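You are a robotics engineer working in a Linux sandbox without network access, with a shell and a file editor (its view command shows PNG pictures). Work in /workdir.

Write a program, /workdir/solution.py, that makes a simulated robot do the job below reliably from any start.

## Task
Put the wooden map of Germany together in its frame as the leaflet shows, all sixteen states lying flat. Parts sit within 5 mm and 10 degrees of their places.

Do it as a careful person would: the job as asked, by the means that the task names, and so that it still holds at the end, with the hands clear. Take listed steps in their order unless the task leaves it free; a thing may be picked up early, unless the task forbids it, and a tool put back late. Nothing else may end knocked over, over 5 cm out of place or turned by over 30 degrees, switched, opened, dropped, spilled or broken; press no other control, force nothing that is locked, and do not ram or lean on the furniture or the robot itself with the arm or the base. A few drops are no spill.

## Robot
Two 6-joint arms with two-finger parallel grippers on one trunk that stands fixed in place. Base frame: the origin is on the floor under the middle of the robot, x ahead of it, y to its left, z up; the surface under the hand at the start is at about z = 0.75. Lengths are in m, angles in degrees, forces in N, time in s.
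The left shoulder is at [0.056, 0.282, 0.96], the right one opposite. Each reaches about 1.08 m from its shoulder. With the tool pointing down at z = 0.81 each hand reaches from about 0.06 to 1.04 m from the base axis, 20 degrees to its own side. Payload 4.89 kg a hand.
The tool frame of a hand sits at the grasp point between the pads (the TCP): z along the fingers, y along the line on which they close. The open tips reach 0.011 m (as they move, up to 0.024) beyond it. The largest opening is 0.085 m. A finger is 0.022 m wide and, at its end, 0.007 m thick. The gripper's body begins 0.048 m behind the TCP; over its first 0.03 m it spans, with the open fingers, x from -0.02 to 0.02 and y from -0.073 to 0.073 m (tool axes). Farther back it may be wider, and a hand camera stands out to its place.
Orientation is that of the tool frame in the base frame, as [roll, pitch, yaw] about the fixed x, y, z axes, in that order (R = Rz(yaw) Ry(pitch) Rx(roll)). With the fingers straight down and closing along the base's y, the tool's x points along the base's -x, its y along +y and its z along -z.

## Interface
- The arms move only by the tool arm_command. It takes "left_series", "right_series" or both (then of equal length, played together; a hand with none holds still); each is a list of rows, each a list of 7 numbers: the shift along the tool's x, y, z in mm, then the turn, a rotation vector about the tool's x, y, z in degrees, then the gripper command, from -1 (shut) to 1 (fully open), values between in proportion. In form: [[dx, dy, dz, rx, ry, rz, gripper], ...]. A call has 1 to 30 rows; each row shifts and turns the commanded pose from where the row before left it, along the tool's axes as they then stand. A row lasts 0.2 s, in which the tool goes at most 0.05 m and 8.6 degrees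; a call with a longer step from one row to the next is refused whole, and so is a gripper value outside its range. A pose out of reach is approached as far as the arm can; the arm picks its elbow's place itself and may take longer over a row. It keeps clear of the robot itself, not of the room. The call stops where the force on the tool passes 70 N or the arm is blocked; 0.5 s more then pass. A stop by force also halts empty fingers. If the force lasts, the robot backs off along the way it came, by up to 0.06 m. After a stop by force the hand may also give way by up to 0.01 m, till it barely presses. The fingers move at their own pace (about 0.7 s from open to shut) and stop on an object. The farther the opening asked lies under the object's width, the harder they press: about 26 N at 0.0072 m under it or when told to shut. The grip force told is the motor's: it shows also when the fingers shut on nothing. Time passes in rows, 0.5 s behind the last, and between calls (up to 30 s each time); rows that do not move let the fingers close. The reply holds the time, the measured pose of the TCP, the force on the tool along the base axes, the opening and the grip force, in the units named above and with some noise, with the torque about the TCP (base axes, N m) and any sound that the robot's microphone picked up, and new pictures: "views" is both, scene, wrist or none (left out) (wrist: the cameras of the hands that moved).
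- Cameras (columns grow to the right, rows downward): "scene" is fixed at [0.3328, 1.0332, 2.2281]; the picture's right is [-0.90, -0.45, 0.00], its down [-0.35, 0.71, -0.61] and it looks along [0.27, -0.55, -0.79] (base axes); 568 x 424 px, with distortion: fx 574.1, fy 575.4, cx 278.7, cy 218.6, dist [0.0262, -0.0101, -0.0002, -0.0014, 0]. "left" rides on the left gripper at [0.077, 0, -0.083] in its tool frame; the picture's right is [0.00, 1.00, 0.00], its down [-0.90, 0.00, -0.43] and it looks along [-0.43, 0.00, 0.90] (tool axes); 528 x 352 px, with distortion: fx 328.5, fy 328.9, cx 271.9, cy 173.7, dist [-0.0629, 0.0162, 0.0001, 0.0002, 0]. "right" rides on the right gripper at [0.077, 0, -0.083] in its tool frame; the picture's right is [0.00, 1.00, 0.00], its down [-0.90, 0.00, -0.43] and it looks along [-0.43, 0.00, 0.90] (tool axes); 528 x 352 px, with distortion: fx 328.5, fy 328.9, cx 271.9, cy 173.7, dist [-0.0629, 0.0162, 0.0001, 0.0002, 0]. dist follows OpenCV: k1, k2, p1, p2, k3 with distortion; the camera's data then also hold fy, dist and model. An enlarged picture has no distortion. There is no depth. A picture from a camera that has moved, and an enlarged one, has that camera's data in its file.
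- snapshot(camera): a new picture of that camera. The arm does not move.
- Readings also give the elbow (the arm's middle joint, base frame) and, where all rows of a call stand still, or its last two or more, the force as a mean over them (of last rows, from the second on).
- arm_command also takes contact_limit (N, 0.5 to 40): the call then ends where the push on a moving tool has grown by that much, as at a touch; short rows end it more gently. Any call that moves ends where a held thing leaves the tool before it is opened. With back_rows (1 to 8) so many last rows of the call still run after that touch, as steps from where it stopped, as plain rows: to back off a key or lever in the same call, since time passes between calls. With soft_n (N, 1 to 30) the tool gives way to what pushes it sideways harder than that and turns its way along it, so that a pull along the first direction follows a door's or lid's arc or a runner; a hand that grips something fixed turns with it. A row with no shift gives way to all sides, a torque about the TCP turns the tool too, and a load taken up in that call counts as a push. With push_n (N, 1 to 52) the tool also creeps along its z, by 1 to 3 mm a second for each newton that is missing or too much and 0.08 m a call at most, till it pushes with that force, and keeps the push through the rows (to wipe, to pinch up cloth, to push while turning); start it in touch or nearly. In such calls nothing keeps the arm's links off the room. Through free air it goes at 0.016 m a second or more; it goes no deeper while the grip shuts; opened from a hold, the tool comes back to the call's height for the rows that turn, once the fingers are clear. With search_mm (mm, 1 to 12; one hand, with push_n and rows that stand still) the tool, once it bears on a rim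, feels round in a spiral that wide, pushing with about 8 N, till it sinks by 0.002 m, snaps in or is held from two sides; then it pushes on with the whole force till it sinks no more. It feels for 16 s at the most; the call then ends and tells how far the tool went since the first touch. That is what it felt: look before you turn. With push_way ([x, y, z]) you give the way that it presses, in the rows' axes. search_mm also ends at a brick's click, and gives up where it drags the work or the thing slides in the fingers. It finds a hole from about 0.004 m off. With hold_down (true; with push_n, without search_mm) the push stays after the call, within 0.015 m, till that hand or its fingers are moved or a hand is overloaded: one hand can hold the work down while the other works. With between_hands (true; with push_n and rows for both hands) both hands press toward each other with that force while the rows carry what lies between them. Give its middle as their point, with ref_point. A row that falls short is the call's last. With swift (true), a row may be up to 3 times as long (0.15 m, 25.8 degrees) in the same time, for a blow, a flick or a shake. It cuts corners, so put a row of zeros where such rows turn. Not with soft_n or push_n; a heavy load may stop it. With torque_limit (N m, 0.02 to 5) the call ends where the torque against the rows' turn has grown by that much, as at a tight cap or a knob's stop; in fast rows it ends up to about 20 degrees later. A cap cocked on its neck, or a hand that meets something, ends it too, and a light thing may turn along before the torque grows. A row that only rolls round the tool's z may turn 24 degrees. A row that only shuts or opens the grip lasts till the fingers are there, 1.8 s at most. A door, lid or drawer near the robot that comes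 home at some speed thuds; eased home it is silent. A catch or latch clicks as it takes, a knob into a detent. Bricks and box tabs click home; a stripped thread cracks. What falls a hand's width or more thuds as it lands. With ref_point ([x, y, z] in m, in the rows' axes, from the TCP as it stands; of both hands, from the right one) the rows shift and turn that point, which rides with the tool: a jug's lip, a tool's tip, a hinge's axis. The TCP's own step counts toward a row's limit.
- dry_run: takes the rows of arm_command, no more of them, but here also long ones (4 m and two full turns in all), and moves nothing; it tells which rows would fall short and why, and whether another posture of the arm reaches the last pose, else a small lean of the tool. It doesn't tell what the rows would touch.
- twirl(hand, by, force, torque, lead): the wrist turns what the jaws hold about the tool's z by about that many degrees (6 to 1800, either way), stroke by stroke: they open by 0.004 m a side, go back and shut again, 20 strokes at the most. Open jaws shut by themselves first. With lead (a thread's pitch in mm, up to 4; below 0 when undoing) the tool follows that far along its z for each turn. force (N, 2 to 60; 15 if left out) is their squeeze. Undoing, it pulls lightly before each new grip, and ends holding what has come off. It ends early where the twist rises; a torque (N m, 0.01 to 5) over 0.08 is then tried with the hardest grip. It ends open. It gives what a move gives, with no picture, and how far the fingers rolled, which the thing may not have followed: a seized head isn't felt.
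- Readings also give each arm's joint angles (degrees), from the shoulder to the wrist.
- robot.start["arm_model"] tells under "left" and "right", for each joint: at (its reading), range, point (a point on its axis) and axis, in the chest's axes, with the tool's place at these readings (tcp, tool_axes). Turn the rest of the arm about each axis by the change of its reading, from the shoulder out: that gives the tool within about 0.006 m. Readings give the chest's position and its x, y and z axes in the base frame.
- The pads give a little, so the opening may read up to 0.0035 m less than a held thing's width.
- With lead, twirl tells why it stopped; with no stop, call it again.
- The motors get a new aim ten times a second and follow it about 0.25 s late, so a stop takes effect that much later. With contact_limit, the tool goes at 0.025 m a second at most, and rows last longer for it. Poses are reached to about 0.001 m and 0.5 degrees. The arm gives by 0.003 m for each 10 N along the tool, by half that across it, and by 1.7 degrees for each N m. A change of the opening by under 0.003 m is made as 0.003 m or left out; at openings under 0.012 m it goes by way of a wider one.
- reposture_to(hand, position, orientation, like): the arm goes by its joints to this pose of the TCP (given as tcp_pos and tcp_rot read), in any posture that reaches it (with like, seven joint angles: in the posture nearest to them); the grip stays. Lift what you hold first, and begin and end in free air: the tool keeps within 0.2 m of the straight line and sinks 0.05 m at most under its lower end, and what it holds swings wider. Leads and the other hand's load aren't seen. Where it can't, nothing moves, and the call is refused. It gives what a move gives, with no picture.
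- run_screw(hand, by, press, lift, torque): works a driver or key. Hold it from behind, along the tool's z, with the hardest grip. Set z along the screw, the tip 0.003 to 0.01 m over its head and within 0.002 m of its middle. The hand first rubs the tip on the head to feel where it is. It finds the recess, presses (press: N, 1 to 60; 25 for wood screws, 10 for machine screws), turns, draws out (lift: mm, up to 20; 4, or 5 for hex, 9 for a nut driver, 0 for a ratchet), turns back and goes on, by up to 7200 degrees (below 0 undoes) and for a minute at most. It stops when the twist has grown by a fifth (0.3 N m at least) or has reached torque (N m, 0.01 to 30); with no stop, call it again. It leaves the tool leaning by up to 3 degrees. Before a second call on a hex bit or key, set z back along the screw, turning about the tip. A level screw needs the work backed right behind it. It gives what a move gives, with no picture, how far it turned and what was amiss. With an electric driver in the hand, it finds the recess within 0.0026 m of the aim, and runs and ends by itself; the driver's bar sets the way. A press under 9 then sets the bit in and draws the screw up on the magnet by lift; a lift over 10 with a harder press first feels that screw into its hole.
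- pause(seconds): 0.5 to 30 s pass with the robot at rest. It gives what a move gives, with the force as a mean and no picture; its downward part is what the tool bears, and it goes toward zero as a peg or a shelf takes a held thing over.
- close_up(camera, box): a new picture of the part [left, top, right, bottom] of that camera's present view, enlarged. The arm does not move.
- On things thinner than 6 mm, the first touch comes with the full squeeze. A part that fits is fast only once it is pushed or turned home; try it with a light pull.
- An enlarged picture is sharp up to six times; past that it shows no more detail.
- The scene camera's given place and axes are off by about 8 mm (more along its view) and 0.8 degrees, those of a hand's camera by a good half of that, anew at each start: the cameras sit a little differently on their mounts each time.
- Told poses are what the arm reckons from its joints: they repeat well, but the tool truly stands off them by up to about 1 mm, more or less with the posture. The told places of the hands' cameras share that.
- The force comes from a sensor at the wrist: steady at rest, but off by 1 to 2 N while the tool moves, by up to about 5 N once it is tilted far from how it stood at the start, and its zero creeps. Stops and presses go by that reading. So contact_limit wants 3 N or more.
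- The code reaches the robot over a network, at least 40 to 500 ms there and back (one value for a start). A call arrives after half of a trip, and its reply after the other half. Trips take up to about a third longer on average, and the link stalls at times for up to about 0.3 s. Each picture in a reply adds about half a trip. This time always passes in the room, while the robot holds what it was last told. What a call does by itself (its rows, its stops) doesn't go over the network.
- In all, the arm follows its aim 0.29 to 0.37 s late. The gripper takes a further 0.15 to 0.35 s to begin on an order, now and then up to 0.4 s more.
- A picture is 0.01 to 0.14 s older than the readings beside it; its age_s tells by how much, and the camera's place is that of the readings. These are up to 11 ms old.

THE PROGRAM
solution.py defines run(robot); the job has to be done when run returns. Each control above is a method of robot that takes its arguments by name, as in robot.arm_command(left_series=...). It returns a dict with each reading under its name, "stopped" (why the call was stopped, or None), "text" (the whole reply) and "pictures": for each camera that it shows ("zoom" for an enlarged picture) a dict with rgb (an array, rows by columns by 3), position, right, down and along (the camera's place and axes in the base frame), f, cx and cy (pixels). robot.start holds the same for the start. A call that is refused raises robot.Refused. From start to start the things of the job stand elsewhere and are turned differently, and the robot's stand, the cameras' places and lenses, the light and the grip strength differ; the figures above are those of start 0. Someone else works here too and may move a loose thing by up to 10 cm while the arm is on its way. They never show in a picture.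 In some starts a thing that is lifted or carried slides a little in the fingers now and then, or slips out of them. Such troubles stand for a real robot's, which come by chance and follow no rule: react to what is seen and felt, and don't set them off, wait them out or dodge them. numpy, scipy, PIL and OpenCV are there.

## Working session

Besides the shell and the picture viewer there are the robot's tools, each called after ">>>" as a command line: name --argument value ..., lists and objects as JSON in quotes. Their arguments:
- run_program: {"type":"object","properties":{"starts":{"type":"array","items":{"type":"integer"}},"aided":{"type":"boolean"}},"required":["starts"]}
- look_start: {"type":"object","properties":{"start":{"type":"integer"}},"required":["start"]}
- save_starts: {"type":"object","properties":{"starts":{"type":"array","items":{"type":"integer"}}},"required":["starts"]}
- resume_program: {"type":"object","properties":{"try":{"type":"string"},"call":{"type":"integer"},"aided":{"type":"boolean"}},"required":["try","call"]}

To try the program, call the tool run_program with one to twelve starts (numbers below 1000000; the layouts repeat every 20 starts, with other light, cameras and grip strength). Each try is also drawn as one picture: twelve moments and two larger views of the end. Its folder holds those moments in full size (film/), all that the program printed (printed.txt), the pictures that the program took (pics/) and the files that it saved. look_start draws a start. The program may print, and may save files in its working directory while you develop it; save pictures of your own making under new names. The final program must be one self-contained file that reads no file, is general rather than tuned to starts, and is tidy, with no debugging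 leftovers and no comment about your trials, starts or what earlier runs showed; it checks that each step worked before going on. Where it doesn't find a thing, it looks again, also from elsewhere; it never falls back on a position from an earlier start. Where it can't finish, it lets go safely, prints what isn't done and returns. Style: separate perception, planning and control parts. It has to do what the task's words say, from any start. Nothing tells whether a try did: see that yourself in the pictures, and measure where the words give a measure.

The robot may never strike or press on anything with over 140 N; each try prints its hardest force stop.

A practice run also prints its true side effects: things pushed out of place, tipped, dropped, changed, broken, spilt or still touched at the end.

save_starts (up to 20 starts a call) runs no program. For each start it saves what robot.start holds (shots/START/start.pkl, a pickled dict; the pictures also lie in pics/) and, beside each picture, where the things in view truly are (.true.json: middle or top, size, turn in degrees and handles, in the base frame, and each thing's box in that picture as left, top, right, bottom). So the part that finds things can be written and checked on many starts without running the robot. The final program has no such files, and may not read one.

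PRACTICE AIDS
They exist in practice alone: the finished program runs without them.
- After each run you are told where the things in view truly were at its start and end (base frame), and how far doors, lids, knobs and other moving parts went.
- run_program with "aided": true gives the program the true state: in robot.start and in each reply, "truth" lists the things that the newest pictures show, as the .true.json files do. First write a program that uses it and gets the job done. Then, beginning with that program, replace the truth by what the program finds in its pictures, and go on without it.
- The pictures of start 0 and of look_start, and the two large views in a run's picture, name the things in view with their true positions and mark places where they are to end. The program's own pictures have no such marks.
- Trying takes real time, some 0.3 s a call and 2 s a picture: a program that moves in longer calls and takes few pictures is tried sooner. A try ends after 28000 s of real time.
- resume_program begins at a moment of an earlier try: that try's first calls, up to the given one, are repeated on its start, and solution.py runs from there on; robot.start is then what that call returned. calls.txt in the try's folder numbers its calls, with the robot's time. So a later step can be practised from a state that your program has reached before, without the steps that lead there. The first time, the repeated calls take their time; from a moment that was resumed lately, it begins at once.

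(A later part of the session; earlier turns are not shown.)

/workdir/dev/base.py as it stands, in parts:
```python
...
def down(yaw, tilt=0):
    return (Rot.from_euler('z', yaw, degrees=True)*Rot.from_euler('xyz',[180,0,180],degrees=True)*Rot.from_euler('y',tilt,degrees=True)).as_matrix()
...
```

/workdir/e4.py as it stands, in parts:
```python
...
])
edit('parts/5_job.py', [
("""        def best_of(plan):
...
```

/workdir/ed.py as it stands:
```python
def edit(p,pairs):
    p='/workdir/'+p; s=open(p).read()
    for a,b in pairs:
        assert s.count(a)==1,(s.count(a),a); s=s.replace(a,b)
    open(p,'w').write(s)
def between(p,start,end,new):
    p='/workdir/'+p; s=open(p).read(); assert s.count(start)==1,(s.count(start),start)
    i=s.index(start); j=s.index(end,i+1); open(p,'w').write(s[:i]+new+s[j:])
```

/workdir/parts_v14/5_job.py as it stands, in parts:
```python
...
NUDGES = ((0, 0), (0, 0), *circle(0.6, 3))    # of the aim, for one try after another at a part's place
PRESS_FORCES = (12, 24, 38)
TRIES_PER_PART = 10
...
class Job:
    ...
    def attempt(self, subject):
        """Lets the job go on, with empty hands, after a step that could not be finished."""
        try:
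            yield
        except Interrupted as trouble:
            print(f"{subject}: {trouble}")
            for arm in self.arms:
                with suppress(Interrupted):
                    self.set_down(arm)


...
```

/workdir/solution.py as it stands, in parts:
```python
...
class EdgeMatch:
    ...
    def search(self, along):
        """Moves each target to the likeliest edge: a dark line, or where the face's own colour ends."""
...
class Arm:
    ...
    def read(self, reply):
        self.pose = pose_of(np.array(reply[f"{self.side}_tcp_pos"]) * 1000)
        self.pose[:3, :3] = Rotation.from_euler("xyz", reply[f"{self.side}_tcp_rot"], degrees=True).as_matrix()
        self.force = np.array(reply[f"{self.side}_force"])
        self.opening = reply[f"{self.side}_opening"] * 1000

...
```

View /workdir/v/a.png

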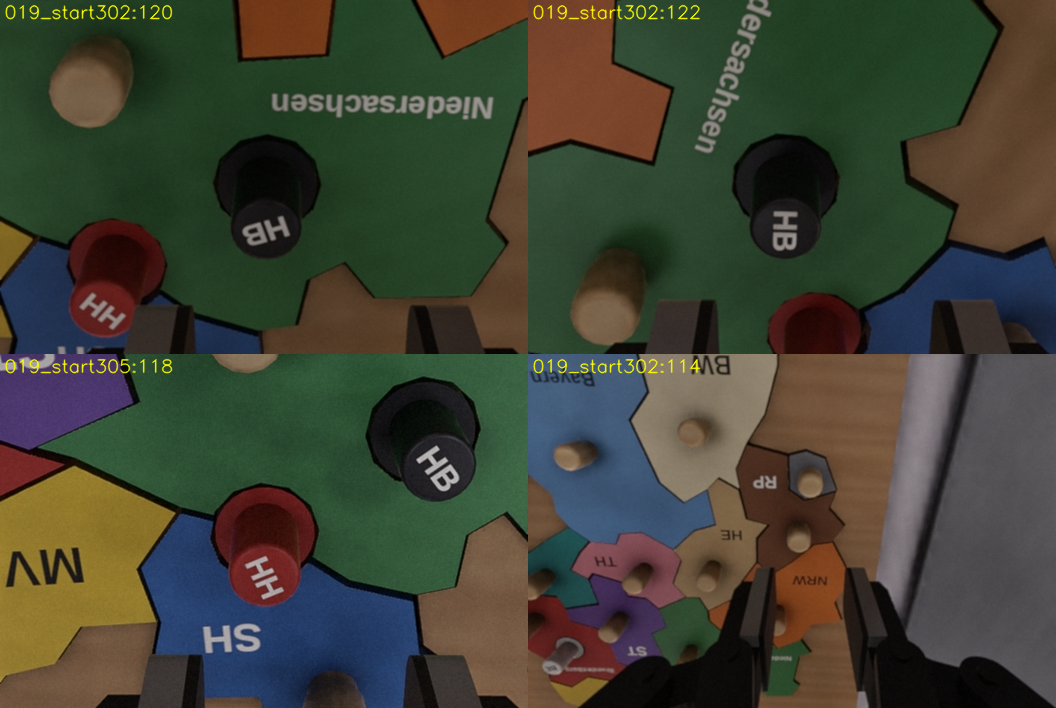

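```bash
cd /workdir; cat > e5.py <<'E'
from ed import edit
edit('parts/5_job.py', [
("PRESS_FORCES = (12, 24, 38)", "PRESS_FORCES = (24, 38)"),
("""        \"\"\"Lets the job go on, with empty hands, after a step that could not be finished.\"\"\"
        try:
            yield
        except Interrupted as trouble:
""", """        \"\"\"Lets the job go on, with empty hands, after a step that was cut short or a fit that broke down.\"\"\"
        try:
            yield
        except (Interrupted, ValueError, cv2.error) as trouble:
"""),
])
E
python3 e5.py; ./build.sh; python3 -m pyflakes solution.py 2>&1 | head; awk 'length>120{print FILENAME": "FNR": "length}' solution.py; python3 - <<'E'
import ast,re,collections
src=open('/workdir/solution.py').read(); t=ast.parse(src)
words=collections.Counter(re.findall(r'[A-Za-z_]\w*',src))
names=[]
for n in ast.walk(t):
    if isinstance(n,(ast.FunctionDef,ast.ClassDef)): names.append(n.name)
    if isinstance(n,(ast.Import,ast.ImportFrom)): names+=[a.asname or a.name for a in n.names]
    if isinstance(n,ast.Attribute) and isinstance(n.ctx,ast.Store): names.append(n.attr)
for n in t.body:
    if isinstance(n,ast.Assign):
        names+=[x.id for tg in n.targets for x in ast.walk(tg) if isinstance(x,ast.Name)]
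print('used once:',sorted({n for n in names if words[n]<2}))
for f in ast.walk(t):
    if isinstance(f,ast.FunctionDef):
        loads={x.id for x in ast.walk(f) if isinstance(x,ast.Name) and isinstance(x.ctx,ast.Load)}
        st={x.id for x in ast.walk(f) if isinstance(x,ast.Name) and isinstance(x.ctx,ast.Store)}|{a.arg for a in f.args.args}
        u=st-loads-{'_','self'}
        if u: print(f.name,u)
print([l for l in src.split('\n') if re.search(r'\b(open\(|truth|debug|trial|TODO|pickle|imwrite)',l)])
E
sed -n '/def best_hand/,/^def run/p' solution.py
```

```text
2008 solution.py
python3.13: No module named pyflakes
used once: []
paint_plate {'mask'}
[]
    def best_hand(self, planner):
        """The hand for which a planner has the cheapest plan, and that plan; or None."""
        options = [(arm, plan) for arm in self.arms if (plan := planner(arm))]
        return min(options, key=lambda option: option[1].cost, default=None)

    def choose(self, name):
        """The hand and transfer for a part, and whether that goes to its place or only to a stopover."""
        shape, lying, knobs = PARTS[name], self.loose[name], self.knobs(but=name)

        def best_to(places, tilts):
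            return self.best_hand(lambda arm: plan_transfer(arm.reach, arm.gripping_view, shape, lying, places,
                                                            tilts, knobs, self.frame, self.tried_headings[name]))

        front = transform(self.frame, (0, -90, 0))
        if is_toppled(lying):
            spots = [pose for other, pose in self.clearings() if not other.is_small]
            choice = self.best_hand(lambda arm: plan_righting(arm.reach, arm.camera_in_tool, shape, lying, spots,
                                                              knobs, self.frame))
        else:
            yaws = range(0, 360, 30) if shape.is_peg else [0]
            if choice := best_to([self.frame @ shape.home @ flat_pose(yaw=yaw) for yaw in yaws], TILTS):
                return *choice, True
            in_frame = [(PARTS[state], self.frame @ PARTS[state].home) for state in self.empty_places()]
            choice = best_to(stopovers(shape, in_frame + self.clearings(), front), TILTS + STEEP_TILTS)
        if not choice:
            raise Interrupted("no hand can take it")
        return *choice, False

    def take(self, arm, name, grasp):
        """Closes the fingers on a part's knob; tells its pose in the tool frame."""
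        self.use(arm)
        arm.travel(raised(self.loose[name] @ grasp, LOOK_HEIGHT), self.frame)
        pose, belief = self.examine(arm, name, self.loose.pop(name))
        if belief < 0.6:
            raise Interrupted("it is not where it was")
        goal = pose @ grasp
        arm.follow([raised(goal, 20)], stride=12, rest=0)
        if is_toppled(pose):
            arm.sink(30, stride=2)
            arm.rise(2)
        else:
            arm.sink(20, stride=3)
        if (arm.pose - goal)[2, 3] > (10 if is_toppled(pose) else 5):
            raise Interrupted("the fingers met something")
        arm.set_jaws(0)
        if not arm.holds_part:
            raise Interrupted("the fingers missed the knob")
        in_hand = squared(inv(arm.pose) @ pose)
        return shifted(in_hand, (0, -transform(in_hand, (0, 0, PINCH_HEIGHT))[1], 0))

    def carry(self, arm, shape, in_hand, place):
        height = TABLE_HEIGHT + CARRY_HEIGHT
        arm.rise(height - lowest_of(shape, arm.pose @ in_hand))
        arm.travel(raised(place, height - lowest_of(shape, place)) @ inv(in_hand), self.frame)

    def sight(self, arm, name, in_hand):
        """Measures the held part against the frame; tells its pose in the tool frame and its place."""
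        if not arm.holds_part:
            raise Interrupted("it has slipped out")
        shape = PARTS[name]
        views = self.views_of(arm, shape, arm.pose @ in_hand)
        body = locate_held(views, name, arm.pose, in_hand)
        if not body.agrees(support=0.55):
            raise Interrupted("it is not seen in the fingers")
        self.register(views, body)
        yaw = yaw_of(inv(self.frame) @ body.pose) if shape.is_peg else 0.0
        return inv(arm.pose) @ body.pose, self.frame @ fitting_place(shape, self.seated, yaw)

    def insert(self, arm, name, in_hand):
        """Lowers the held part into its place. A peg is a tight fit, and is pressed until it is home."""
        def left_to_go():
            return (arm.pose @ in_hand - place)[2, 3]

        is_peg = PARTS[name].is_peg
        in_hand, place = self.sight(arm, name, in_hand)
        heights = max(HOVER_HEIGHT, left_to_go() - 8), HOVER_HEIGHT
        arm.move([raised(place, height) @ inv(in_hand) for height in heights], stride=8, contact_limit=BUMP_FORCE)
        for nudge in NUDGES:
            in_hand, place = self.sight(arm, name, in_hand)
            arm.align(shifted(place, (*nudge, HOVER_HEIGHT)) @ inv(in_hand), in_hand[:3, 3])
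            arm.sink(left_to_go() + 3, stride=1.0)
            for force in PRESS_FORCES:
                if is_peg and arm.holds_part and 0.7 < left_to_go() < PLATE_THICKNESS + 1.5:
                    arm.press(force)
            if left_to_go() < (PLUGGED_HEIGHT if is_peg else 2.5):
                return
            arm.move([raised(place, HOVER_HEIGHT) @ inv(in_hand)], stride=8)
        raise Interrupted("it does not go in")

    def let_go(self, arm):
        arm.set_jaws(RELEASE_OPENING)
        arm.rise(LOOK_HEIGHT)

    def set_down(self, arm):
        """Leaves whatever the hand holds on what lies beneath it, and takes the hand clear."""
        if arm.holds_part:
            arm.sink(arm.pose[2, 3] - TABLE_HEIGHT - FINGER_TIP, stride=2)
        if arm.jaws == 0 or arm.pose[2, 3] < TABLE_HEIGHT + FINGER_TIP + CARRY_HEIGHT:
            self.let_go(arm)

    def take_back(self, arm, name, grasp, origin):
        """Carries a held part to a free place beside the frame, if the hand gets there, or else to where it lay."""
        def is_reachable(place):
            cost = grasp_cost(arm.reach, arm.camera_in_tool, place @ grasp, RELEASE_OPENING, knobs, self.frame)
            return cost < np.inf and not is_laid_over(place @ grasp)

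        shape, clearings, knobs = PARTS[name], self.clearings(), self.knobs()
        places = [pose for other, pose in clearings if other is shape] + stopovers(shape, clearings, origin[:3, 3])
        self.carry(arm, shape, inv(grasp), next(filter(is_reachable, places), origin))

    def move_part(self, name):
        """One try at bringing a part to its place, or to a stopover on the way there."""
        shape, origin = PARTS[name], self.loose[name]
        arm, transfer, direct = self.choose(name)
        self.tried_headings[name].append(heading_of(origin @ transfer.grasp))
        try:
            in_hand = self.take(arm, name, transfer.grasp)
            if lean_of(origin) < 2 and not self.over_frame(origin[:3, 3]):
                self.vacated[name] = origin
            self.carry(arm, shape, in_hand, transfer.place)
            if not direct:
                self.set_down(arm)
                self.seek_near(name, transfer.place[:3, 3])
                return
            self.insert(arm, name, in_hand)
            self.let_go(arm)
            self.check(arm, name, [])
        except Interrupted as trouble:
            print(f"{name}: {trouble}")
            if arm.holds_part:
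                with suppress(Interrupted):
                    self.take_back(arm, name, transfer.grasp, origin)
            last_seen = transform(arm.pose, (0, 0, FINGER_TIP))
            self.set_down(arm)
            if isinstance(trouble, FrameLost):
                self.seek_frame(arm)
            if name not in self.loose:
                self.seek_near(name, last_seen)

    def press_home(self, name):
        """Sets a peg upright that sticks in its hole, and presses it down."""
        peg, hole = self.loose.pop(name), self.frame @ fitting_place(PARTS[name], self.seated)
        choice = self.best_hand(lambda arm: plan_pinches(arm.reach, arm.camera_in_tool, peg, hole, self.knobs(),
                                                         self.frame))
        if not choice:
            raise Interrupted("no hand can get at it")
        arm, pinches = choice
        self.use(arm)
        for tool in pinches.tools:
            arm.travel(raised(tool, LOOK_HEIGHT), self.frame)
            arm.set_jaws(WIDE_OPENING if lean_of(peg) > 15 else APPROACH_OPENING)
            arm.follow([raised(tool, 20)], stride=12, rest=0)
            arm.sink(20, stride=3)
            arm.set_jaws(0)
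            if tool is pinches.tools[-1] and arm.holds_part:
                arm.press(PRESS_FORCES[-1])
            self.let_go(arm)
        self.check(arm, name, [])

    def put_in(self, name):
        self.tries[name] += 1
        may_be_in = name not in self.loose or norm((self.frame @ PARTS[name].home - self.loose[name])[:2, 3]) < 4
        if may_be_in and self.recheck(name):
            return
        if name not in self.loose and not self.seek(name):
            self.tries[name] += 2
            raise Interrupted("it is not to be seen")
        if sticks_in_hole(PARTS[name], inv(self.frame) @ self.loose[name]):
            self.press_home(name)
        else:
            self.move_part(name)

    def next_part(self):
        """The leaflet's next part, unless one lies in the way on the frame. What keeps failing is put off."""
        def rank(name):
            lacks_host = any(host not in self.seated for host in HOSTS.get(name, ()))
            step = -1 if name in strays else [name in step for step in LEAFLET_STEPS].index(True)
            height = self.loose[name][2, 3] if name in strays else 0
            return lacks_host, step + self.tries[name] // 4, self.tries[name] // 2, -height

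        strays = self.strays()
        left = [name for name in PARTS if name not in self.seated and self.tries[name] < TRIES_PER_PART]
        return min(left, key=rank, default=None)

    def run(self):
        self.seek_frame(self.left)
        for arm in self.arms:
            self.calibrate_camera(arm)
            self.survey(arm, SURVEY_SPOTS[:2])
        for spot, arm in product(SURVEY_SPOTS[2:], (self.right, self.left)):
            self.survey(arm, [spot])
        for _ in range(TRIES_IN_ALL):
            name = self.next_part()
            if name is None:
                break
            with self.attempt(name):
                self.put_in(name)
            with self.attempt("The map"):
                self.settle_doubts()
                if self.next_part() is None:
                    self.inspect()

    @contextmanager
    def attempt(self, subject):
        """Lets the job go on, with empty hands, after a step that was cut short or a fit that broke down."""
        try:
            yield
        except (Interrupted, ValueError, cv2.error) as trouble:
            print(f"{subject}: {trouble}")
            for arm in self.arms:
                with suppress(Interrupted):
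                    self.set_down(arm)


def run(robot):
```

```bash
cd /workdir; cp -r parts parts_v15; cp solution.py solution_v15.txt; tail -12 solution.py; md5sum solution.py
```

```text
                    self.set_down(arm)


def run(robot):
    job = Job(robot)
    with job.attempt("Stopped"):
        job.run()
    for arm in job.arms:
        with job.attempt("Parking"):
            job.park(arm)
    missing = [name for name in PARTS if name not in job.seated]
    print(f"Not in the frame: {', '.join(missing)}" if missing else "All sixteen states lie in the frame.")
b4a3cc3b932e4d8a6dad7ceea5b78d25  solution.py
```

>>> run_program --starts '[401,403,404,406,407,408,413,415,429,430,442,456]'

```text
start 401: the program ran to its end; ended at 792 s after 381 calls; force stops 0; side effects: none; picture: runs/020_start401/film.png
truly, at the start (base frame, m): map frame middle [0.656, -0.003, 0.757], turned -89.0 degrees; bavaria piece middle [0.571, 0.245, 0.766], turned -22.0 degrees; lower saxony piece middle [0.576, -0.231, 0.766], turned 165.0 degrees; north rhine-westphalia piece middle [0.776, -0.382, 0.766], turned -88.0 degrees; baden-wuerttemberg piece middle [0.788, 0.231, 0.766], turned -160.0 degrees; brandenburg piece middle [0.568, 0.387, 0.766], turned -155.0 degrees; mecklenburg piece middle [0.554, -0.379, 0.766], turned -95.0 degrees; saxony-anhalt piece middle [0.936, -0.303, 0.762], turned -21.0 degrees; hesse piece middle [0.774, 0.388, 0.766], turned -43.0 degrees; rhineland-palatinate piece middle [0.67, 0.388, 0.766], turned -33.0 degrees; saxony piece middle [0.615, -0.387, 0.766], turned -99.0 degrees; thuringia piece middle [0.732, -0.298, 0.766], turned -105.0 degrees; schleswig-holstein piece middle [0.744, 0.313, 0.766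], turned -114.0 degrees; saarland piece middle [0.681, 0.282, 0.766], turned -73.0 degrees; hamburg peg middle [0.802, -0.304, 0.766], turned -149.0 degrees; bremen peg middle [0.706, -0.371, 0.766], turned 142.0 degrees
truly, at the end (base frame, m): map frame middle [0.656, -0.003, 0.757], turned -89.0 degrees; bavaria piece middle [0.57, -0.029, 0.77], turned -89.0 degrees; lower saxony piece middle [0.716, 0.031, 0.77], turned -89.0 degrees; north rhine-westphalia piece middle [0.666, 0.067, 0.77], turned -89.0 degrees; baden-wuerttemberg piece middle [0.559, 0.031, 0.77], turned -89.0 degrees; brandenburg piece middle [0.709, -0.065, 0.77], turned -88.0 degrees; mecklenburg piece middle [0.767, -0.051, 0.77], turned -89.0 degrees; saxony-anhalt piece middle [0.692, -0.036, 0.77], turned -89.0 degrees; hesse piece middle [0.633, 0.032, 0.77], turned -89.0 degrees; rhineland-palatinate piece middle [0.608, 0.075, 0.77], turned -88.0 degrees; saxony piece middle [0.651, -0.078, 0.77], turned -88.0 degrees; thuringia piece middle [0.649, -0.023, 0.77], turned -89.0 degrees; schleswig-holstein piece middle [0.775, 0.016, 0.77], turned -88.0 degrees; saarland piece middle [0.585, 0.084, 0.77], turned -89.0 degrees; hamburg peg middle [0.751, 0.011, 0.77], turned -177.0 degrees; bremen peg middle [0.733, 0.039, 0.77], turned 174.0 degrees
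All sixteen states lie in the frame.

start 403: the program ran to its end; ended at 678 s after 380 calls; force stops 0; side effects: none; picture: runs/020_start403/film.png
truly, at the start (base frame, m): map frame middle [0.664, 0.057, 0.757], turned -90.0 degrees; bavaria piece middle [0.576, 0.303, 0.766], turned -21.0 degrees; lower saxony piece middle [0.574, -0.173, 0.766], turned -157.0 degrees; north rhine-westphalia piece middle [0.776, -0.332, 0.766], turned -88.0 degrees; baden-wuerttemberg piece middle [0.794, 0.293, 0.766], turned -159.0 degrees; brandenburg piece middle [0.571, 0.445, 0.766], turned -154.0 degrees; mecklenburg piece middle [0.554, -0.329, 0.766], turned -95.0 degrees; saxony-anhalt piece middle [0.781, -0.189, 0.766], turned -150.0 degrees; hesse piece middle [0.73, 0.56, 0.762], turned -89.0 degrees; rhineland-palatinate piece middle [0.673, 0.448, 0.766], turned -32.0 degrees; saxony piece middle [0.615, -0.337, 0.766], turned -99.0 degrees; thuringia piece middle [0.732, -0.248, 0.766], turned -105.0 degrees; schleswig-holstein piece middle [0.748, 0.374, 0.766], turned -113.0 degrees; saarland piece middle [0.685, 0.341, 0.766], turned -72.0 degrees; hamburg peg middle [0.693, -0.326, 0.766], turned 57.0 degrees; bremen peg middle [0.704, -0.378, 0.766], turned 64.0 degrees
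truly, at the end (base frame, m): map frame middle [0.664, 0.057, 0.757], turned -90.0 degrees; bavaria piece middle [0.578, 0.033, 0.77], turned -90.0 degrees; lower saxony piece middle [0.724, 0.09, 0.77], turned -90.0 degrees; baden-wuerttemberg piece middle [0.568, 0.093, 0.77], turned -89.0 degrees; brandenburg piece middle [0.717, -0.006, 0.77], turned -90.0 degrees; mecklenburg piece middle [0.774, 0.008, 0.77], turned -90.0 degrees; saxony-anhalt piece middle [0.7, 0.023, 0.77], turned -90.0 degrees; hesse piece middle [0.642, 0.093, 0.77], turned -90.0 degrees; rhineland-palatinate piece middle [0.618, 0.136, 0.77], turned -89.0 degrees; schleswig-holstein piece middle [0.784, 0.074, 0.77], turned -89.0 degrees; saarland piece middle [0.595, 0.145, 0.77], turned -89.0 degrees; hamburg peg middle [0.76, 0.069, 0.77], turned 92.0 degrees; bremen peg middle [0.742, 0.098, 0.77], turned 98.0 degrees; berlin peg middle [0.72, -0.016, 0.77], turned -72.0 degrees; grey map tray middle [0.668, 0.352, 0.754], turned -90.0 degrees; white map tray middle [0.668, -0.252, 0.754], turned -90.0 degrees
All sixteen states lie in the frame.

start 404: the program ran to its end; ended at 748 s after 396 calls; force stops 0; side effects: none; picture: runs/020_start404/film.png
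truly, at the start (base frame, m): map frame middle [0.653, -0.003, 0.757], turned -88.0 degrees; bavaria piece middle [0.576, 0.253, 0.766], turned -21.0 degrees; lower saxony piece middle [0.566, -0.235, 0.766], turned 120.0 degrees; north rhine-westphalia piece middle [0.776, -0.382, 0.766], turned -88.0 degrees; baden-wuerttemberg piece middle [0.794, 0.243, 0.766], turned -159.0 degrees; brandenburg piece middle [0.571, 0.395, 0.766], turned -154.0 degrees; mecklenburg piece middle [0.554, -0.379, 0.766], turned -95.0 degrees; saxony-anhalt piece middle [0.907, -0.296, 0.762], turned -157.0 degrees; hesse piece middle [0.756, 0.504, 0.762], turned -79.0 degrees; rhineland-palatinate piece middle [0.673, 0.398, 0.766], turned -32.0 degrees; saxony piece middle [0.615, -0.387, 0.766], turned -99.0 degrees; thuringia piece middle [0.732, -0.298, 0.766], turned -105.0 degrees; schleswig-holstein piece middle [0.768, 0.358, 0.766], turned -88.0 degrees; saarland piece middle [0.685, 0.291, 0.766], turned -72.0 degrees; hamburg peg middle [0.691, -0.391, 0.766], turned 59.0 degrees; bremen peg middle [0.662, -0.284, 0.766], turned -108.0 degrees
truly, at the end (base frame, m): map frame middle [0.653, -0.003, 0.757], turned -88.0 degrees; bavaria piece middle [0.568, -0.029, 0.77], turned -88.0 degrees; lower saxony piece middle [0.712, 0.03, 0.77], turned -88.0 degrees; north rhine-westphalia piece middle [0.663, 0.066, 0.77], turned -88.0 degrees; baden-wuerttemberg piece middle [0.556, 0.03, 0.77], turned -88.0 degrees; brandenburg piece middle [0.708, -0.066, 0.77], turned -88.0 degrees; mecklenburg piece middle [0.765, -0.051, 0.77], turned -88.0 degrees; saxony-anhalt piece middle [0.689, -0.036, 0.77], turned -88.0 degrees; hesse piece middle [0.629, 0.032, 0.77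], turned -89.0 degrees; rhineland-palatinate piece middle [0.605, 0.074, 0.77], turned -88.0 degrees; schleswig-holstein piece middle [0.772, 0.016, 0.77], turned -88.0 degrees; saarland piece middle [0.582, 0.084, 0.77], turned -88.0 degrees; hamburg peg middle [0.748, 0.011, 0.77], turned 92.0 degrees; bremen peg middle [0.729, 0.038, 0.77], turned -79.0 degrees; berlin peg middle [0.711, -0.075, 0.77], turned -70.0 degrees; white map tray middle [0.668, -0.302, 0.754], turned -90.0 degrees
Baden-Wuerttemberg: stopped in row 7 (left hand): the held thing left the tool; the commanded pose is now the measured one
Thuringia: it is not where it was
All sixteen states lie in the frame.

start 406: the program ran to its end; ended at 664 s after 386 calls; force stops 0; side effects: none; picture: runs/020_start406/film.png
truly, at the start (base frame, m): map frame middle [0.684, -0.055, 0.757], turned -90.0 degrees; bavaria piece middle [0.576, 0.203, 0.766], turned -21.0 degrees; lower saxony piece middle [0.573, -0.273, 0.766], turned -157.0 degrees; north rhine-westphalia piece middle [0.776, -0.432, 0.766], turned -88.0 degrees; baden-wuerttemberg piece middle [0.793, 0.193, 0.766], turned -159.0 degrees; brandenburg piece middle [0.571, 0.345, 0.766], turned -154.0 degrees; mecklenburg piece middle [0.554, -0.429, 0.766], turned -95.0 degrees; saxony-anhalt piece middle [0.91, -0.316, 0.762], turned 91.0 degrees; hesse piece middle [0.776, 0.349, 0.766], turned -42.0 degrees; rhineland-palatinate piece middle [0.687, 0.467, 0.762], turned -82.0 degrees; saxony piece middle [0.615, -0.437, 0.766], turned -99.0 degrees; thuringia piece middle [0.778, -0.32, 0.766], turned 85.0 degrees; schleswig-holstein piece middle [0.748, 0.274, 0.766], turned -113.0 degrees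; saarland piece middle [0.685, 0.241, 0.766], turned -72.0 degrees; hamburg peg middle [0.703, -0.424, 0.766], turned 172.0 degrees; bremen peg middle [0.674, -0.322, 0.766], turned -93.0 degrees
truly, at the end (base frame, m): map frame middle [0.684, -0.055, 0.757], turned -90.0 degrees; bavaria piece middle [0.597, -0.079, 0.77], turned -90.0 degrees; lower saxony piece middle [0.744, -0.023, 0.77], turned -90.0 degrees; north rhine-westphalia piece middle [0.695, 0.015, 0.77], turned -90.0 degrees; baden-wuerttemberg piece middle [0.587, -0.019, 0.77], turned -90.0 degrees; brandenburg piece middle [0.736, -0.119, 0.77], turned -90.0 degrees; mecklenburg piece middle [0.793, -0.106, 0.77], turned -90.0 degrees; saxony-anhalt piece middle [0.719, -0.09, 0.77], turned -90.0 degrees; hesse piece middle [0.661, -0.019, 0.77], turned -90.0 degrees; rhineland-palatinate piece middle [0.637, 0.023, 0.77], turned -90.0 degrees; saxony piece middle [0.677, -0.131, 0.77], turned -91.0 degrees; schleswig-holstein piece middle [0.803, -0.04, 0.77], turned -90.0 degrees; saarland piece middle [0.615, 0.034, 0.77], turned -90.0 degrees; hamburg peg middle [0.779, -0.044, 0.77], turned -154.0 degrees; bremen peg middle [0.762, -0.015, 0.77], turned -60.0 degrees; berlin peg middle [0.739, -0.129, 0.77], turned -72.0 degrees
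All sixteen states lie in the frame.

start 407: the program ran to its end; ended at 643 s after 376 calls; force stops 0; side effects: none; picture: runs/020_start407/film.png
truly, at the start (base frame, m): map frame middle [0.678, 0.055, 0.757], turned -90.0 degrees; bavaria piece middle [0.576, 0.303, 0.766], turned -21.0 degrees; lower saxony piece middle [0.574, -0.173, 0.766], turned -157.0 degrees; north rhine-westphalia piece middle [0.776, -0.332, 0.766], turned -88.0 degrees; baden-wuerttemberg piece middle [0.794, 0.293, 0.766], turned -159.0 degrees; brandenburg piece middle [0.571, 0.445, 0.766], turned -154.0 degrees; mecklenburg piece middle [0.554, -0.329, 0.766], turned -95.0 degrees; saxony-anhalt piece middle [0.781, -0.189, 0.766], turned -150.0 degrees; hesse piece middle [0.776, 0.449, 0.766], turned -42.0 degrees; rhineland-palatinate piece middle [0.673, 0.448, 0.766], turned -32.0 degrees; saxony piece middle [0.615, -0.337, 0.766], turned -99.0 degrees; thuringia piece middle [0.732, -0.248, 0.766], turned -105.0 degrees; schleswig-holstein piece middle [0.748, 0.374, 0.766], turned -113.0 degrees; saarland piece middle [0.685, 0.341, 0.766], turned -72.0 degrees; hamburg peg middle [0.803, -0.254, 0.766], turned -149.0 degrees; bremen peg middle [0.662, -0.234, 0.766], turned -108.0 degrees
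truly, at the end (base frame, m): map frame middle [0.678, 0.055, 0.757], turned -90.0 degrees; bavaria piece middle [0.592, 0.032, 0.77], turned -90.0 degrees; lower saxony piece middle [0.739, 0.088, 0.77], turned -90.0 degrees; north rhine-westphalia piece middle [0.69, 0.125, 0.77], turned -90.0 degrees; baden-wuerttemberg piece middle [0.582, 0.091, 0.77], turned -90.0 degrees; brandenburg piece middle [0.73, -0.009, 0.77], turned -90.0 degrees; mecklenburg piece middle [0.788, 0.004, 0.77], turned -90.0 degrees; saxony-anhalt piece middle [0.714, 0.02, 0.77], turned -90.0 degrees; hesse piece middle [0.655, 0.091, 0.77], turned -90.0 degrees; rhineland-palatinate piece middle [0.632, 0.134, 0.77], turned -90.0 degrees; saxony piece middle [0.67, -0.02, 0.77], turned -90.0 degrees; thuringia piece middle [0.671, 0.035, 0.77], turned -91.0 degrees; schleswig-holstein piece middle [0.798, 0.07, 0.77], turned -90.0 degrees; saarland piece middle [0.61, 0.144, 0.77], turned -90.0 degrees; hamburg peg middle [0.773, 0.066, 0.77], turned -119.0 degrees; bremen peg middle [0.756, 0.095, 0.77], turned -81.0 degrees
All sixteen states lie in the frame.

start 408: the program ran to its end; ended at 704 s after 381 calls; force stops 0; side effects: none; picture: runs/020_start408/film.png
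truly, at the start (base frame, m): map frame middle [0.679, -0.048, 0.757], turned -92.0 degrees; bavaria piece middle [0.576, 0.204, 0.766], turned -21.0 degrees; lower saxony piece middle [0.574, -0.273, 0.766], turned -157.0 degrees; north rhine-westphalia piece middle [0.777, -0.432, 0.766], turned -88.0 degrees; baden-wuerttemberg piece middle [0.793, 0.193, 0.766], turned -159.0 degrees; brandenburg piece middle [0.571, 0.345, 0.766], turned -154.0 degrees; mecklenburg piece middle [0.554, -0.428, 0.766], turned -95.0 degrees; saxony-anhalt piece middle [0.903, -0.327, 0.762], turned 45.0 degrees; hesse piece middle [0.776, 0.35, 0.766], turned -42.0 degrees; rhineland-palatinate piece middle [0.673, 0.348, 0.766], turned -32.0 degrees; saxony piece middle [0.615, -0.437, 0.766], turned -99.0 degrees; thuringia piece middle [0.732, -0.348, 0.766], turned -105.0 degrees; schleswig-holstein piece middle [0.748, 0.274, 0.766], turned -113.0 degrees; saarland piece middle [0.685, 0.242, 0.766], turned -72.0 degrees; hamburg peg middle [0.672, -0.336, 0.766], turned 88.0 degrees; bremen peg middle [0.672, -0.37, 0.766], turned 12.0 degrees
truly, at the end (base frame, m): map frame middle [0.679, -0.048, 0.757], turned -92.0 degrees; bavaria piece middle [0.591, -0.068, 0.77], turned -93.0 degrees; lower saxony piece middle [0.741, -0.017, 0.77], turned -93.0 degrees; north rhine-westphalia piece middle [0.694, 0.022, 0.77], turned -93.0 degrees; baden-wuerttemberg piece middle [0.584, -0.007, 0.77], turned -92.0 degrees; brandenburg piece middle [0.729, -0.114, 0.77], turned -93.0 degrees; mecklenburg piece middle [0.786, -0.103, 0.77], turned -92.0 degrees; saxony-anhalt piece middle [0.713, -0.084, 0.77], turned -92.0 degrees; hesse piece middle [0.658, -0.011, 0.77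], turned -92.0 degrees; rhineland-palatinate piece middle [0.636, 0.033, 0.77], turned -92.0 degrees; saxony piece middle [0.669, -0.122, 0.77], turned -93.0 degrees; thuringia piece middle [0.672, -0.067, 0.77], turned -93.0 degrees; schleswig-holstein piece middle [0.799, -0.037, 0.77], turned -92.0 degrees; saarland piece middle [0.613, 0.043, 0.77], turned -92.0 degrees; hamburg peg middle [0.774, -0.04, 0.77], turned 111.0 degrees; bremen peg middle [0.759, -0.011, 0.77], turned 69.0 degrees
Brandenburg: it is not where it was
All sixteen states lie in the frame.

start 413: the program ran to its end; ended at 776 s after 384 calls; force stops 0; side effects: none; picture: runs/020_start413/film.png
truly, at the start (base frame, m): map frame middle [0.593, 0.054, 0.757], turned -91.0 degrees; bavaria piece middle [0.516, 0.302, 0.766], turned 173.0 degrees; lower saxony piece middle [0.515, -0.188, 0.766], turned 114.0 degrees; north rhine-westphalia piece middle [0.726, -0.332, 0.766], turned -88.0 degrees; baden-wuerttemberg piece middle [0.744, 0.293, 0.766], turned -159.0 degrees; brandenburg piece middle [0.521, 0.445, 0.766], turned -154.0 degrees; mecklenburg piece middle [0.504, -0.329, 0.766], turned -95.0 degrees; saxony-anhalt piece middle [0.881, -0.193, 0.762], turned 63.0 degrees; hesse piece middle [0.663, 0.568, 0.762], turned 140.0 degrees; rhineland-palatinate piece middle [0.623, 0.448, 0.766], turned -32.0 degrees; saxony piece middle [0.565, -0.337, 0.766], turned -99.0 degrees; thuringia piece middle [0.635, -0.23, 0.766], turned 1.0 degrees; schleswig-holstein piece middle [0.698, 0.374, 0.766], turned -113.0 degrees; saarland piece middle [0.635, 0.341, 0.766], turned -72.0 degrees; hamburg peg middle [0.753, -0.254, 0.766], turned -149.0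 degrees; bremen peg middle [0.638, -0.352, 0.766], turned 79.0 degrees
truly, at the end (base frame, m): map frame middle [0.593, 0.054, 0.757], turned -91.0 degrees; bavaria piece middle [0.506, 0.032, 0.77], turned -91.0 degrees; lower saxony piece middle [0.654, 0.086, 0.77], turned -91.0 degrees; north rhine-westphalia piece middle [0.606, 0.124, 0.77], turned -91.0 degrees; baden-wuerttemberg piece middle [0.497, 0.092, 0.77], turned -91.0 degrees; brandenburg piece middle [0.644, -0.011, 0.77], turned -91.0 degrees; mecklenburg piece middle [0.701, 0.001, 0.77], turned -91.0 degrees; saxony-anhalt piece middle [0.628, 0.019, 0.77], turned -91.0 degrees; hesse piece middle [0.571, 0.09, 0.77], turned -92.0 degrees; rhineland-palatinate piece middle [0.548, 0.134, 0.77], turned -92.0 degrees; saxony piece middle [0.584, -0.021, 0.77], turned -91.0 degrees; thuringia piece middle [0.585, 0.035, 0.77], turned -91.0 degrees; schleswig-holstein piece middle [0.712, 0.068, 0.77], turned -91.0 degrees; saarland piece middle [0.526, 0.144, 0.77], turned -90.0 degrees; hamburg peg middle [0.688, 0.064, 0.77], turned -120.0 degrees; bremen peg middle [0.672, 0.093, 0.77], turned 108.0 degrees
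All sixteen states lie in the frame.

start 415: the program ran to its end; ended at 652 s after 380 calls; force stops 0; side effects: none; picture: runs/020_start415/film.png
truly, at the start (base frame, m): map frame middle [0.675, -0.05, 0.757], turned -92.0 degrees; bavaria piece middle [0.576, 0.203, 0.766], turned -21.0 degrees; lower saxony piece middle [0.573, -0.273, 0.766], turned -157.0 degrees; north rhine-westphalia piece middle [0.776, -0.432, 0.766], turned -88.0 degrees; baden-wuerttemberg piece middle [0.793, 0.193, 0.766], turned -159.0 degrees; brandenburg piece middle [0.571, 0.345, 0.766], turned -154.0 degrees; mecklenburg piece middle [0.554, -0.429, 0.766], turned -95.0 degrees; saxony-anhalt piece middle [0.922, -0.301, 0.762], turned 25.0 degrees; hesse piece middle [0.732, 0.462, 0.762], turned -90.0 degrees; rhineland-palatinate piece middle [0.673, 0.348, 0.766], turned -32.0 degrees; saxony piece middle [0.615, -0.437, 0.766], turned -99.0 degrees; thuringia piece middle [0.732, -0.348, 0.766], turned -105.0 degrees; schleswig-holstein piece middle [0.748, 0.274, 0.766], turned -113.0 degrees; saarland piece middle [0.685, 0.241, 0.766], turned -72.0 degrees; hamburg peg middle [0.802, -0.354, 0.766], turned -149.0 degrees; bremen peg middle [0.69, -0.433, 0.766], turned -178.0 degrees
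truly, at the end (base frame, m): map frame middle [0.675, -0.05, 0.757], turned -92.0 degrees; bavaria piece middle [0.588, -0.07, 0.77], turned -92.0 degrees; lower saxony piece middle [0.736, -0.02, 0.77], turned -92.0 degrees; north rhine-westphalia piece middle [0.69, 0.02, 0.77], turned -93.0 degrees; baden-wuerttemberg piece middle [0.58, -0.01, 0.77], turned -92.0 degrees; brandenburg piece middle [0.724, -0.115, 0.77], turned -92.0 degrees; mecklenburg piece middle [0.782, -0.105, 0.77], turned -92.0 degrees; saxony-anhalt piece middle [0.709, -0.086, 0.77], turned -92.0 degrees; hesse piece middle [0.654, -0.013, 0.77], turned -92.0 degrees; rhineland-palatinate piece middle [0.633, 0.031, 0.77], turned -93.0 degrees; saxony piece middle [0.665, -0.125, 0.77], turned -93.0 degrees; thuringia piece middle [0.668, -0.069, 0.77], turned -93.0 degrees; schleswig-holstein piece middle [0.795, -0.039, 0.77], turned -93.0 degrees; saarland piece middle [0.611, 0.042, 0.77], turned -92.0 degrees; hamburg peg middle [0.771, -0.042, 0.77], turned -121.0 degrees; bremen peg middle [0.754, -0.013, 0.77], turned -152.0 degrees
All sixteen states lie in the frame.

start 429: the program ran to its end; ended at 905 s after 429 calls; force stops 0; side effects: none; picture: runs/020_start429/film.png
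truly, at the start (base frame, m): map frame middle [0.766, -0.098, 0.757], turned -87.0 degrees; bavaria piece middle [0.676, 0.154, 0.766], turned -21.0 degrees; lower saxony piece middle [0.674, -0.323, 0.766], turned -157.0 degrees; north rhine-westphalia piece middle [0.877, -0.482, 0.766], turned -88.0 degrees; baden-wuerttemberg piece middle [0.893, 0.143, 0.766], turned -159.0 degrees; brandenburg piece middle [0.671, 0.295, 0.766], turned -154.0 degrees; mecklenburg piece middle [0.654, -0.478, 0.766], turned -95.0 degrees; saxony-anhalt piece middle [1.014, -0.338, 0.762], turned 95.0 degrees; hesse piece middle [0.881, 0.414, 0.762], turned -89.0 degrees; rhineland-palatinate piece middle [0.773, 0.298, 0.766], turned -32.0 degrees; saxony piece middle [0.691, -0.593, 0.762], turned -65.0 degrees; thuringia piece middle [0.87, -0.375, 0.766], turned 102.0 degrees; schleswig-holstein piece middle [0.848, 0.224, 0.766], turned -113.0 degrees; saarland piece middle [0.785, 0.192, 0.766], turned -72.0 degrees; hamburg peg middle [0.734, -0.461, 0.766], turned 24.0 degrees; bremen peg middle [0.784, -0.48, 0.766], turned 64.0 degrees
truly, at the end (base frame, m): map frame middle [0.766, -0.098, 0.757], turned -87.0 degrees; bavaria piece middle [0.681, -0.127, 0.77], turned -86.0 degrees; lower saxony piece middle [0.825, -0.062, 0.77], turned -86.0 degrees; north rhine-westphalia piece middle [0.774, -0.028, 0.77], turned -87.0 degrees; baden-wuerttemberg piece middle [0.668, -0.068, 0.77], turned -86.0 degrees; brandenburg piece middle [0.822, -0.158, 0.77], turned -87.0 degrees; mecklenburg piece middle [0.878, -0.142, 0.77], turned -87.0 degrees; saxony-anhalt piece middle [0.804, -0.13, 0.77], turned -87.0 degrees; hesse piece middle [0.742, -0.064, 0.77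], turned -86.0 degrees; rhineland-palatinate piece middle [0.716, -0.022, 0.77], turned -87.0 degrees; saxony piece middle [0.763, -0.173, 0.77], turned -87.0 degrees; thuringia piece middle [0.761, -0.117, 0.77], turned -87.0 degrees; schleswig-holstein piece middle [0.884, -0.075, 0.77], turned -86.0 degrees; saarland piece middle [0.693, -0.012, 0.77], turned -86.0 degrees; hamburg peg middle [0.861, -0.081, 0.77], turned 59.0 degrees; bremen peg middle [0.842, -0.053, 0.77], turned 97.0 degrees
Brandenburg: stopped in row 15 (right hand): the held thing left the tool; the commanded pose is now the measured one
Berlin: it does not lie well in its place
All sixteen states lie in the frame.

start 430: the program ran to its end; ended at 786 s after 396 calls; force stops 0; side effects: none; picture: runs/020_start430/film.png
truly, at the start (base frame, m): map frame middle [0.762, -0.047, 0.757], turned -88.0 degrees; bavaria piece middle [0.676, 0.204, 0.766], turned -21.0 degrees; lower saxony piece middle [0.674, -0.273, 0.766], turned -157.0 degrees; north rhine-westphalia piece middle [0.837, -0.455, 0.766], turned -14.0 degrees; baden-wuerttemberg piece middle [0.893, 0.193, 0.766], turned -159.0 degrees; brandenburg piece middle [0.671, 0.345, 0.766], turned -154.0 degrees; mecklenburg piece middle [0.654, -0.428, 0.766], turned -95.0 degrees; saxony-anhalt piece middle [1.022, -0.412, 0.762], turned -17.0 degrees; hesse piece middle [0.886, 0.462, 0.762], turned -113.0 degrees; rhineland-palatinate piece middle [0.773, 0.348, 0.766], turned -32.0 degrees; saxony piece middle [0.64, -0.54, 0.762], turned -176.0 degrees; thuringia piece middle [0.838, -0.339, 0.766], turned 167.0 degrees; schleswig-holstein piece middle [0.848, 0.274, 0.766], turned -113.0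 degrees; saarland piece middle [0.785, 0.242, 0.766], turned -72.0 degrees; hamburg peg middle [0.903, -0.354, 0.766], turned -149.0 degrees; bremen peg middle [0.762, -0.334, 0.766], turned -108.0 degrees
truly, at the end (base frame, m): map frame middle [0.762, -0.047, 0.757], turned -88.0 degrees; bavaria piece middle [0.676, -0.073, 0.77], turned -88.0 degrees; lower saxony piece middle [0.821, -0.012, 0.77], turned -88.0 degrees; north rhine-westphalia piece middle [0.772, 0.023, 0.77], turned -88.0 degrees; baden-wuerttemberg piece middle [0.664, -0.014, 0.77], turned -88.0 degrees; brandenburg piece middle [0.816, -0.109, 0.77], turned -88.0 degrees; mecklenburg piece middle [0.872, -0.095, 0.77], turned -88.0 degrees; saxony-anhalt piece middle [0.798, -0.08, 0.77], turned -88.0 degrees; hesse piece middle [0.738, -0.011, 0.77], turned -89.0 degrees; rhineland-palatinate piece middle [0.714, 0.031, 0.77], turned -89.0 degrees; saxony piece middle [0.756, -0.122, 0.77], turned -88.0 degrees; thuringia piece middle [0.756, -0.066, 0.77], turned -88.0 degrees; schleswig-holstein piece middle [0.881, -0.028, 0.77], turned -88.0 degrees; saarland piece middle [0.691, 0.04, 0.77], turned -88.0 degrees; hamburg peg middle [0.856, -0.033, 0.77], turned -121.0 degrees; bremen peg middle [0.839, -0.004, 0.77], turned -84.0 degrees
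Mecklenburg: stopped in row 6 (right hand): the held thing left the tool; the commanded pose is now the measured one
All sixteen states lie in the frame.

start 442: the program ran to its end; ended at 786 s after 425 calls; force stops 0; side effects: none; picture: runs/020_start442/film.png
truly, at the start (base frame, m): map frame middle [0.783, 0.012, 0.757], turned -91.0 degrees; bavaria piece middle [0.671, 0.268, 0.766], turned -25.0 degrees; lower saxony piece middle [0.674, -0.223, 0.766], turned -157.0 degrees; north rhine-westphalia piece middle [0.876, -0.382, 0.766], turned -88.0 degrees; baden-wuerttemberg piece middle [0.887, 0.245, 0.766], turned -162.0 degrees; brandenburg piece middle [0.673, 0.41, 0.766], turned -157.0 degrees; mecklenburg piece middle [0.654, -0.379, 0.766], turned -95.0 degrees; saxony-anhalt piece middle [1.029, -0.178, 0.762], turned 83.0 degrees; hesse piece middle [0.879, 0.403, 0.766], turned -45.0 degrees; rhineland-palatinate piece middle [0.775, 0.407, 0.766], turned -35.0 degrees; saxony piece middle [0.715, -0.387, 0.766], turned -99.0 degrees; thuringia piece middle [0.832, -0.298, 0.766], turned -105.0 degrees; schleswig-holstein piece middle [0.846, 0.329, 0.766], turned -117.0 degrees; saarland piece middle [0.782, 0.3, 0.766], turned -75.0 degrees; hamburg peg middle [0.902, -0.304, 0.766], turned -149.0 degrees; bremen peg middle [0.762, -0.284, 0.766], turned -108.0 degrees
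truly, at the end (base frame, m): map frame middle [0.783, 0.012, 0.757], turned -91.0 degrees; bavaria piece middle [0.696, -0.009, 0.77], turned -91.0 degrees; lower saxony piece middle [0.844, 0.044, 0.77], turned -92.0 degrees; north rhine-westphalia piece middle [0.796, 0.082, 0.77], turned -92.0 degrees; baden-wuerttemberg piece middle [0.688, 0.05, 0.77], turned -91.0 degrees; brandenburg piece middle [0.833, -0.053, 0.77], turned -91.0 degrees; mecklenburg piece middle [0.891, -0.041, 0.77], turned -91.0 degrees; saxony-anhalt piece middle [0.817, -0.023, 0.77], turned -91.0 degrees; hesse piece middle [0.762, 0.049, 0.77], turned -92.0 degrees; rhineland-palatinate piece middle [0.739, 0.092, 0.77], turned -91.0 degrees; saxony piece middle [0.774, -0.063, 0.77], turned -92.0 degrees; thuringia piece middle [0.776, -0.007, 0.77], turned -92.0 degrees; schleswig-holstein piece middle [0.903, 0.025, 0.77], turned -91.0 degrees; saarland piece middle [0.717, 0.102, 0.77], turned -90.0 degrees; hamburg peg middle [0.878, 0.022, 0.77], turned -118.0 degrees; bremen peg middle [0.862, 0.051, 0.77], turned -76.0 degrees
Lower Saxony: stopped in row 6 (left hand): the held thing left the tool; the commanded pose is now the measured one
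All sixteen states lie in the frame.

start 456: the program ran to its end; ended at 728 s after 400 calls; force stops 0; side effects: none; picture: runs/020_start456/film.png
truly, at the start (base frame, m): map frame middle [0.702, 0.009, 0.757], turned -92.0 degrees; bavaria piece middle [0.626, 0.253, 0.766], turned -21.0 degrees; lower saxony piece middle [0.635, -0.23, 0.766], turned 89.0 degrees; north rhine-westphalia piece middle [0.826, -0.382, 0.766], turned -88.0 degrees; baden-wuerttemberg piece middle [0.844, 0.243, 0.766], turned -159.0 degrees; brandenburg piece middle [0.621, 0.394, 0.766], turned -154.0 degrees; mecklenburg piece middle [0.604, -0.379, 0.766], turned -95.0 degrees; saxony-anhalt piece middle [0.996, -0.397, 0.762], turned 62.0 degrees; hesse piece middle [0.826, 0.399, 0.766], turned -42.0 degrees; rhineland-palatinate piece middle [0.723, 0.398, 0.766], turned -32.0 degrees; saxony piece middle [0.665, -0.387, 0.766], turned -99.0 degrees; thuringia piece middle [0.782, -0.298, 0.766], turned -105.0 degrees; schleswig-holstein piece middle [0.798, 0.324, 0.766], turned -113.0 degrees; saarland piece middle [0.735, 0.291, 0.766], turned -72.0 degrees; hamburg peg middle [0.852, -0.304, 0.766], turned -149.0 degrees; bremen peg middle [0.712, -0.284, 0.766], turned -108.0 degrees
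truly, at the end (base frame, m): map frame middle [0.702, 0.009, 0.757], turned -92.0 degrees; bavaria piece middle [0.615, -0.011, 0.77], turned -92.0 degrees; lower saxony piece middle [0.764, 0.039, 0.77], turned -93.0 degrees; north rhine-westphalia piece middle [0.718, 0.078, 0.77], turned -92.0 degrees; baden-wuerttemberg piece middle [0.608, 0.049, 0.77], turned -92.0 degrees; brandenburg piece middle [0.752, -0.058, 0.77], turned -92.0 degrees; mecklenburg piece middle [0.81, -0.046, 0.77], turned -92.0 degrees; saxony-anhalt piece middle [0.736, -0.026, 0.77], turned -92.0 degrees; hesse piece middle [0.682, 0.046, 0.77], turned -93.0 degrees; rhineland-palatinate piece middle [0.66, 0.089, 0.77], turned -92.0 degrees; saxony piece middle [0.692, -0.066, 0.77], turned -93.0 degrees; thuringia piece middle [0.695, -0.01, 0.77], turned -92.0 degrees; schleswig-holstein piece middle [0.823, 0.02, 0.77], turned -92.0 degrees; saarland piece middle [0.637, 0.1, 0.77], turned -92.0 degrees; hamburg peg middle [0.798, 0.016, 0.77], turned -122.0 degrees; bremen peg middle [0.782, 0.046, 0.77], turned -81.0 degrees
North Rhine-Westphalia: the fingers missed the knob
All sixteen states lie in the frame.
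```

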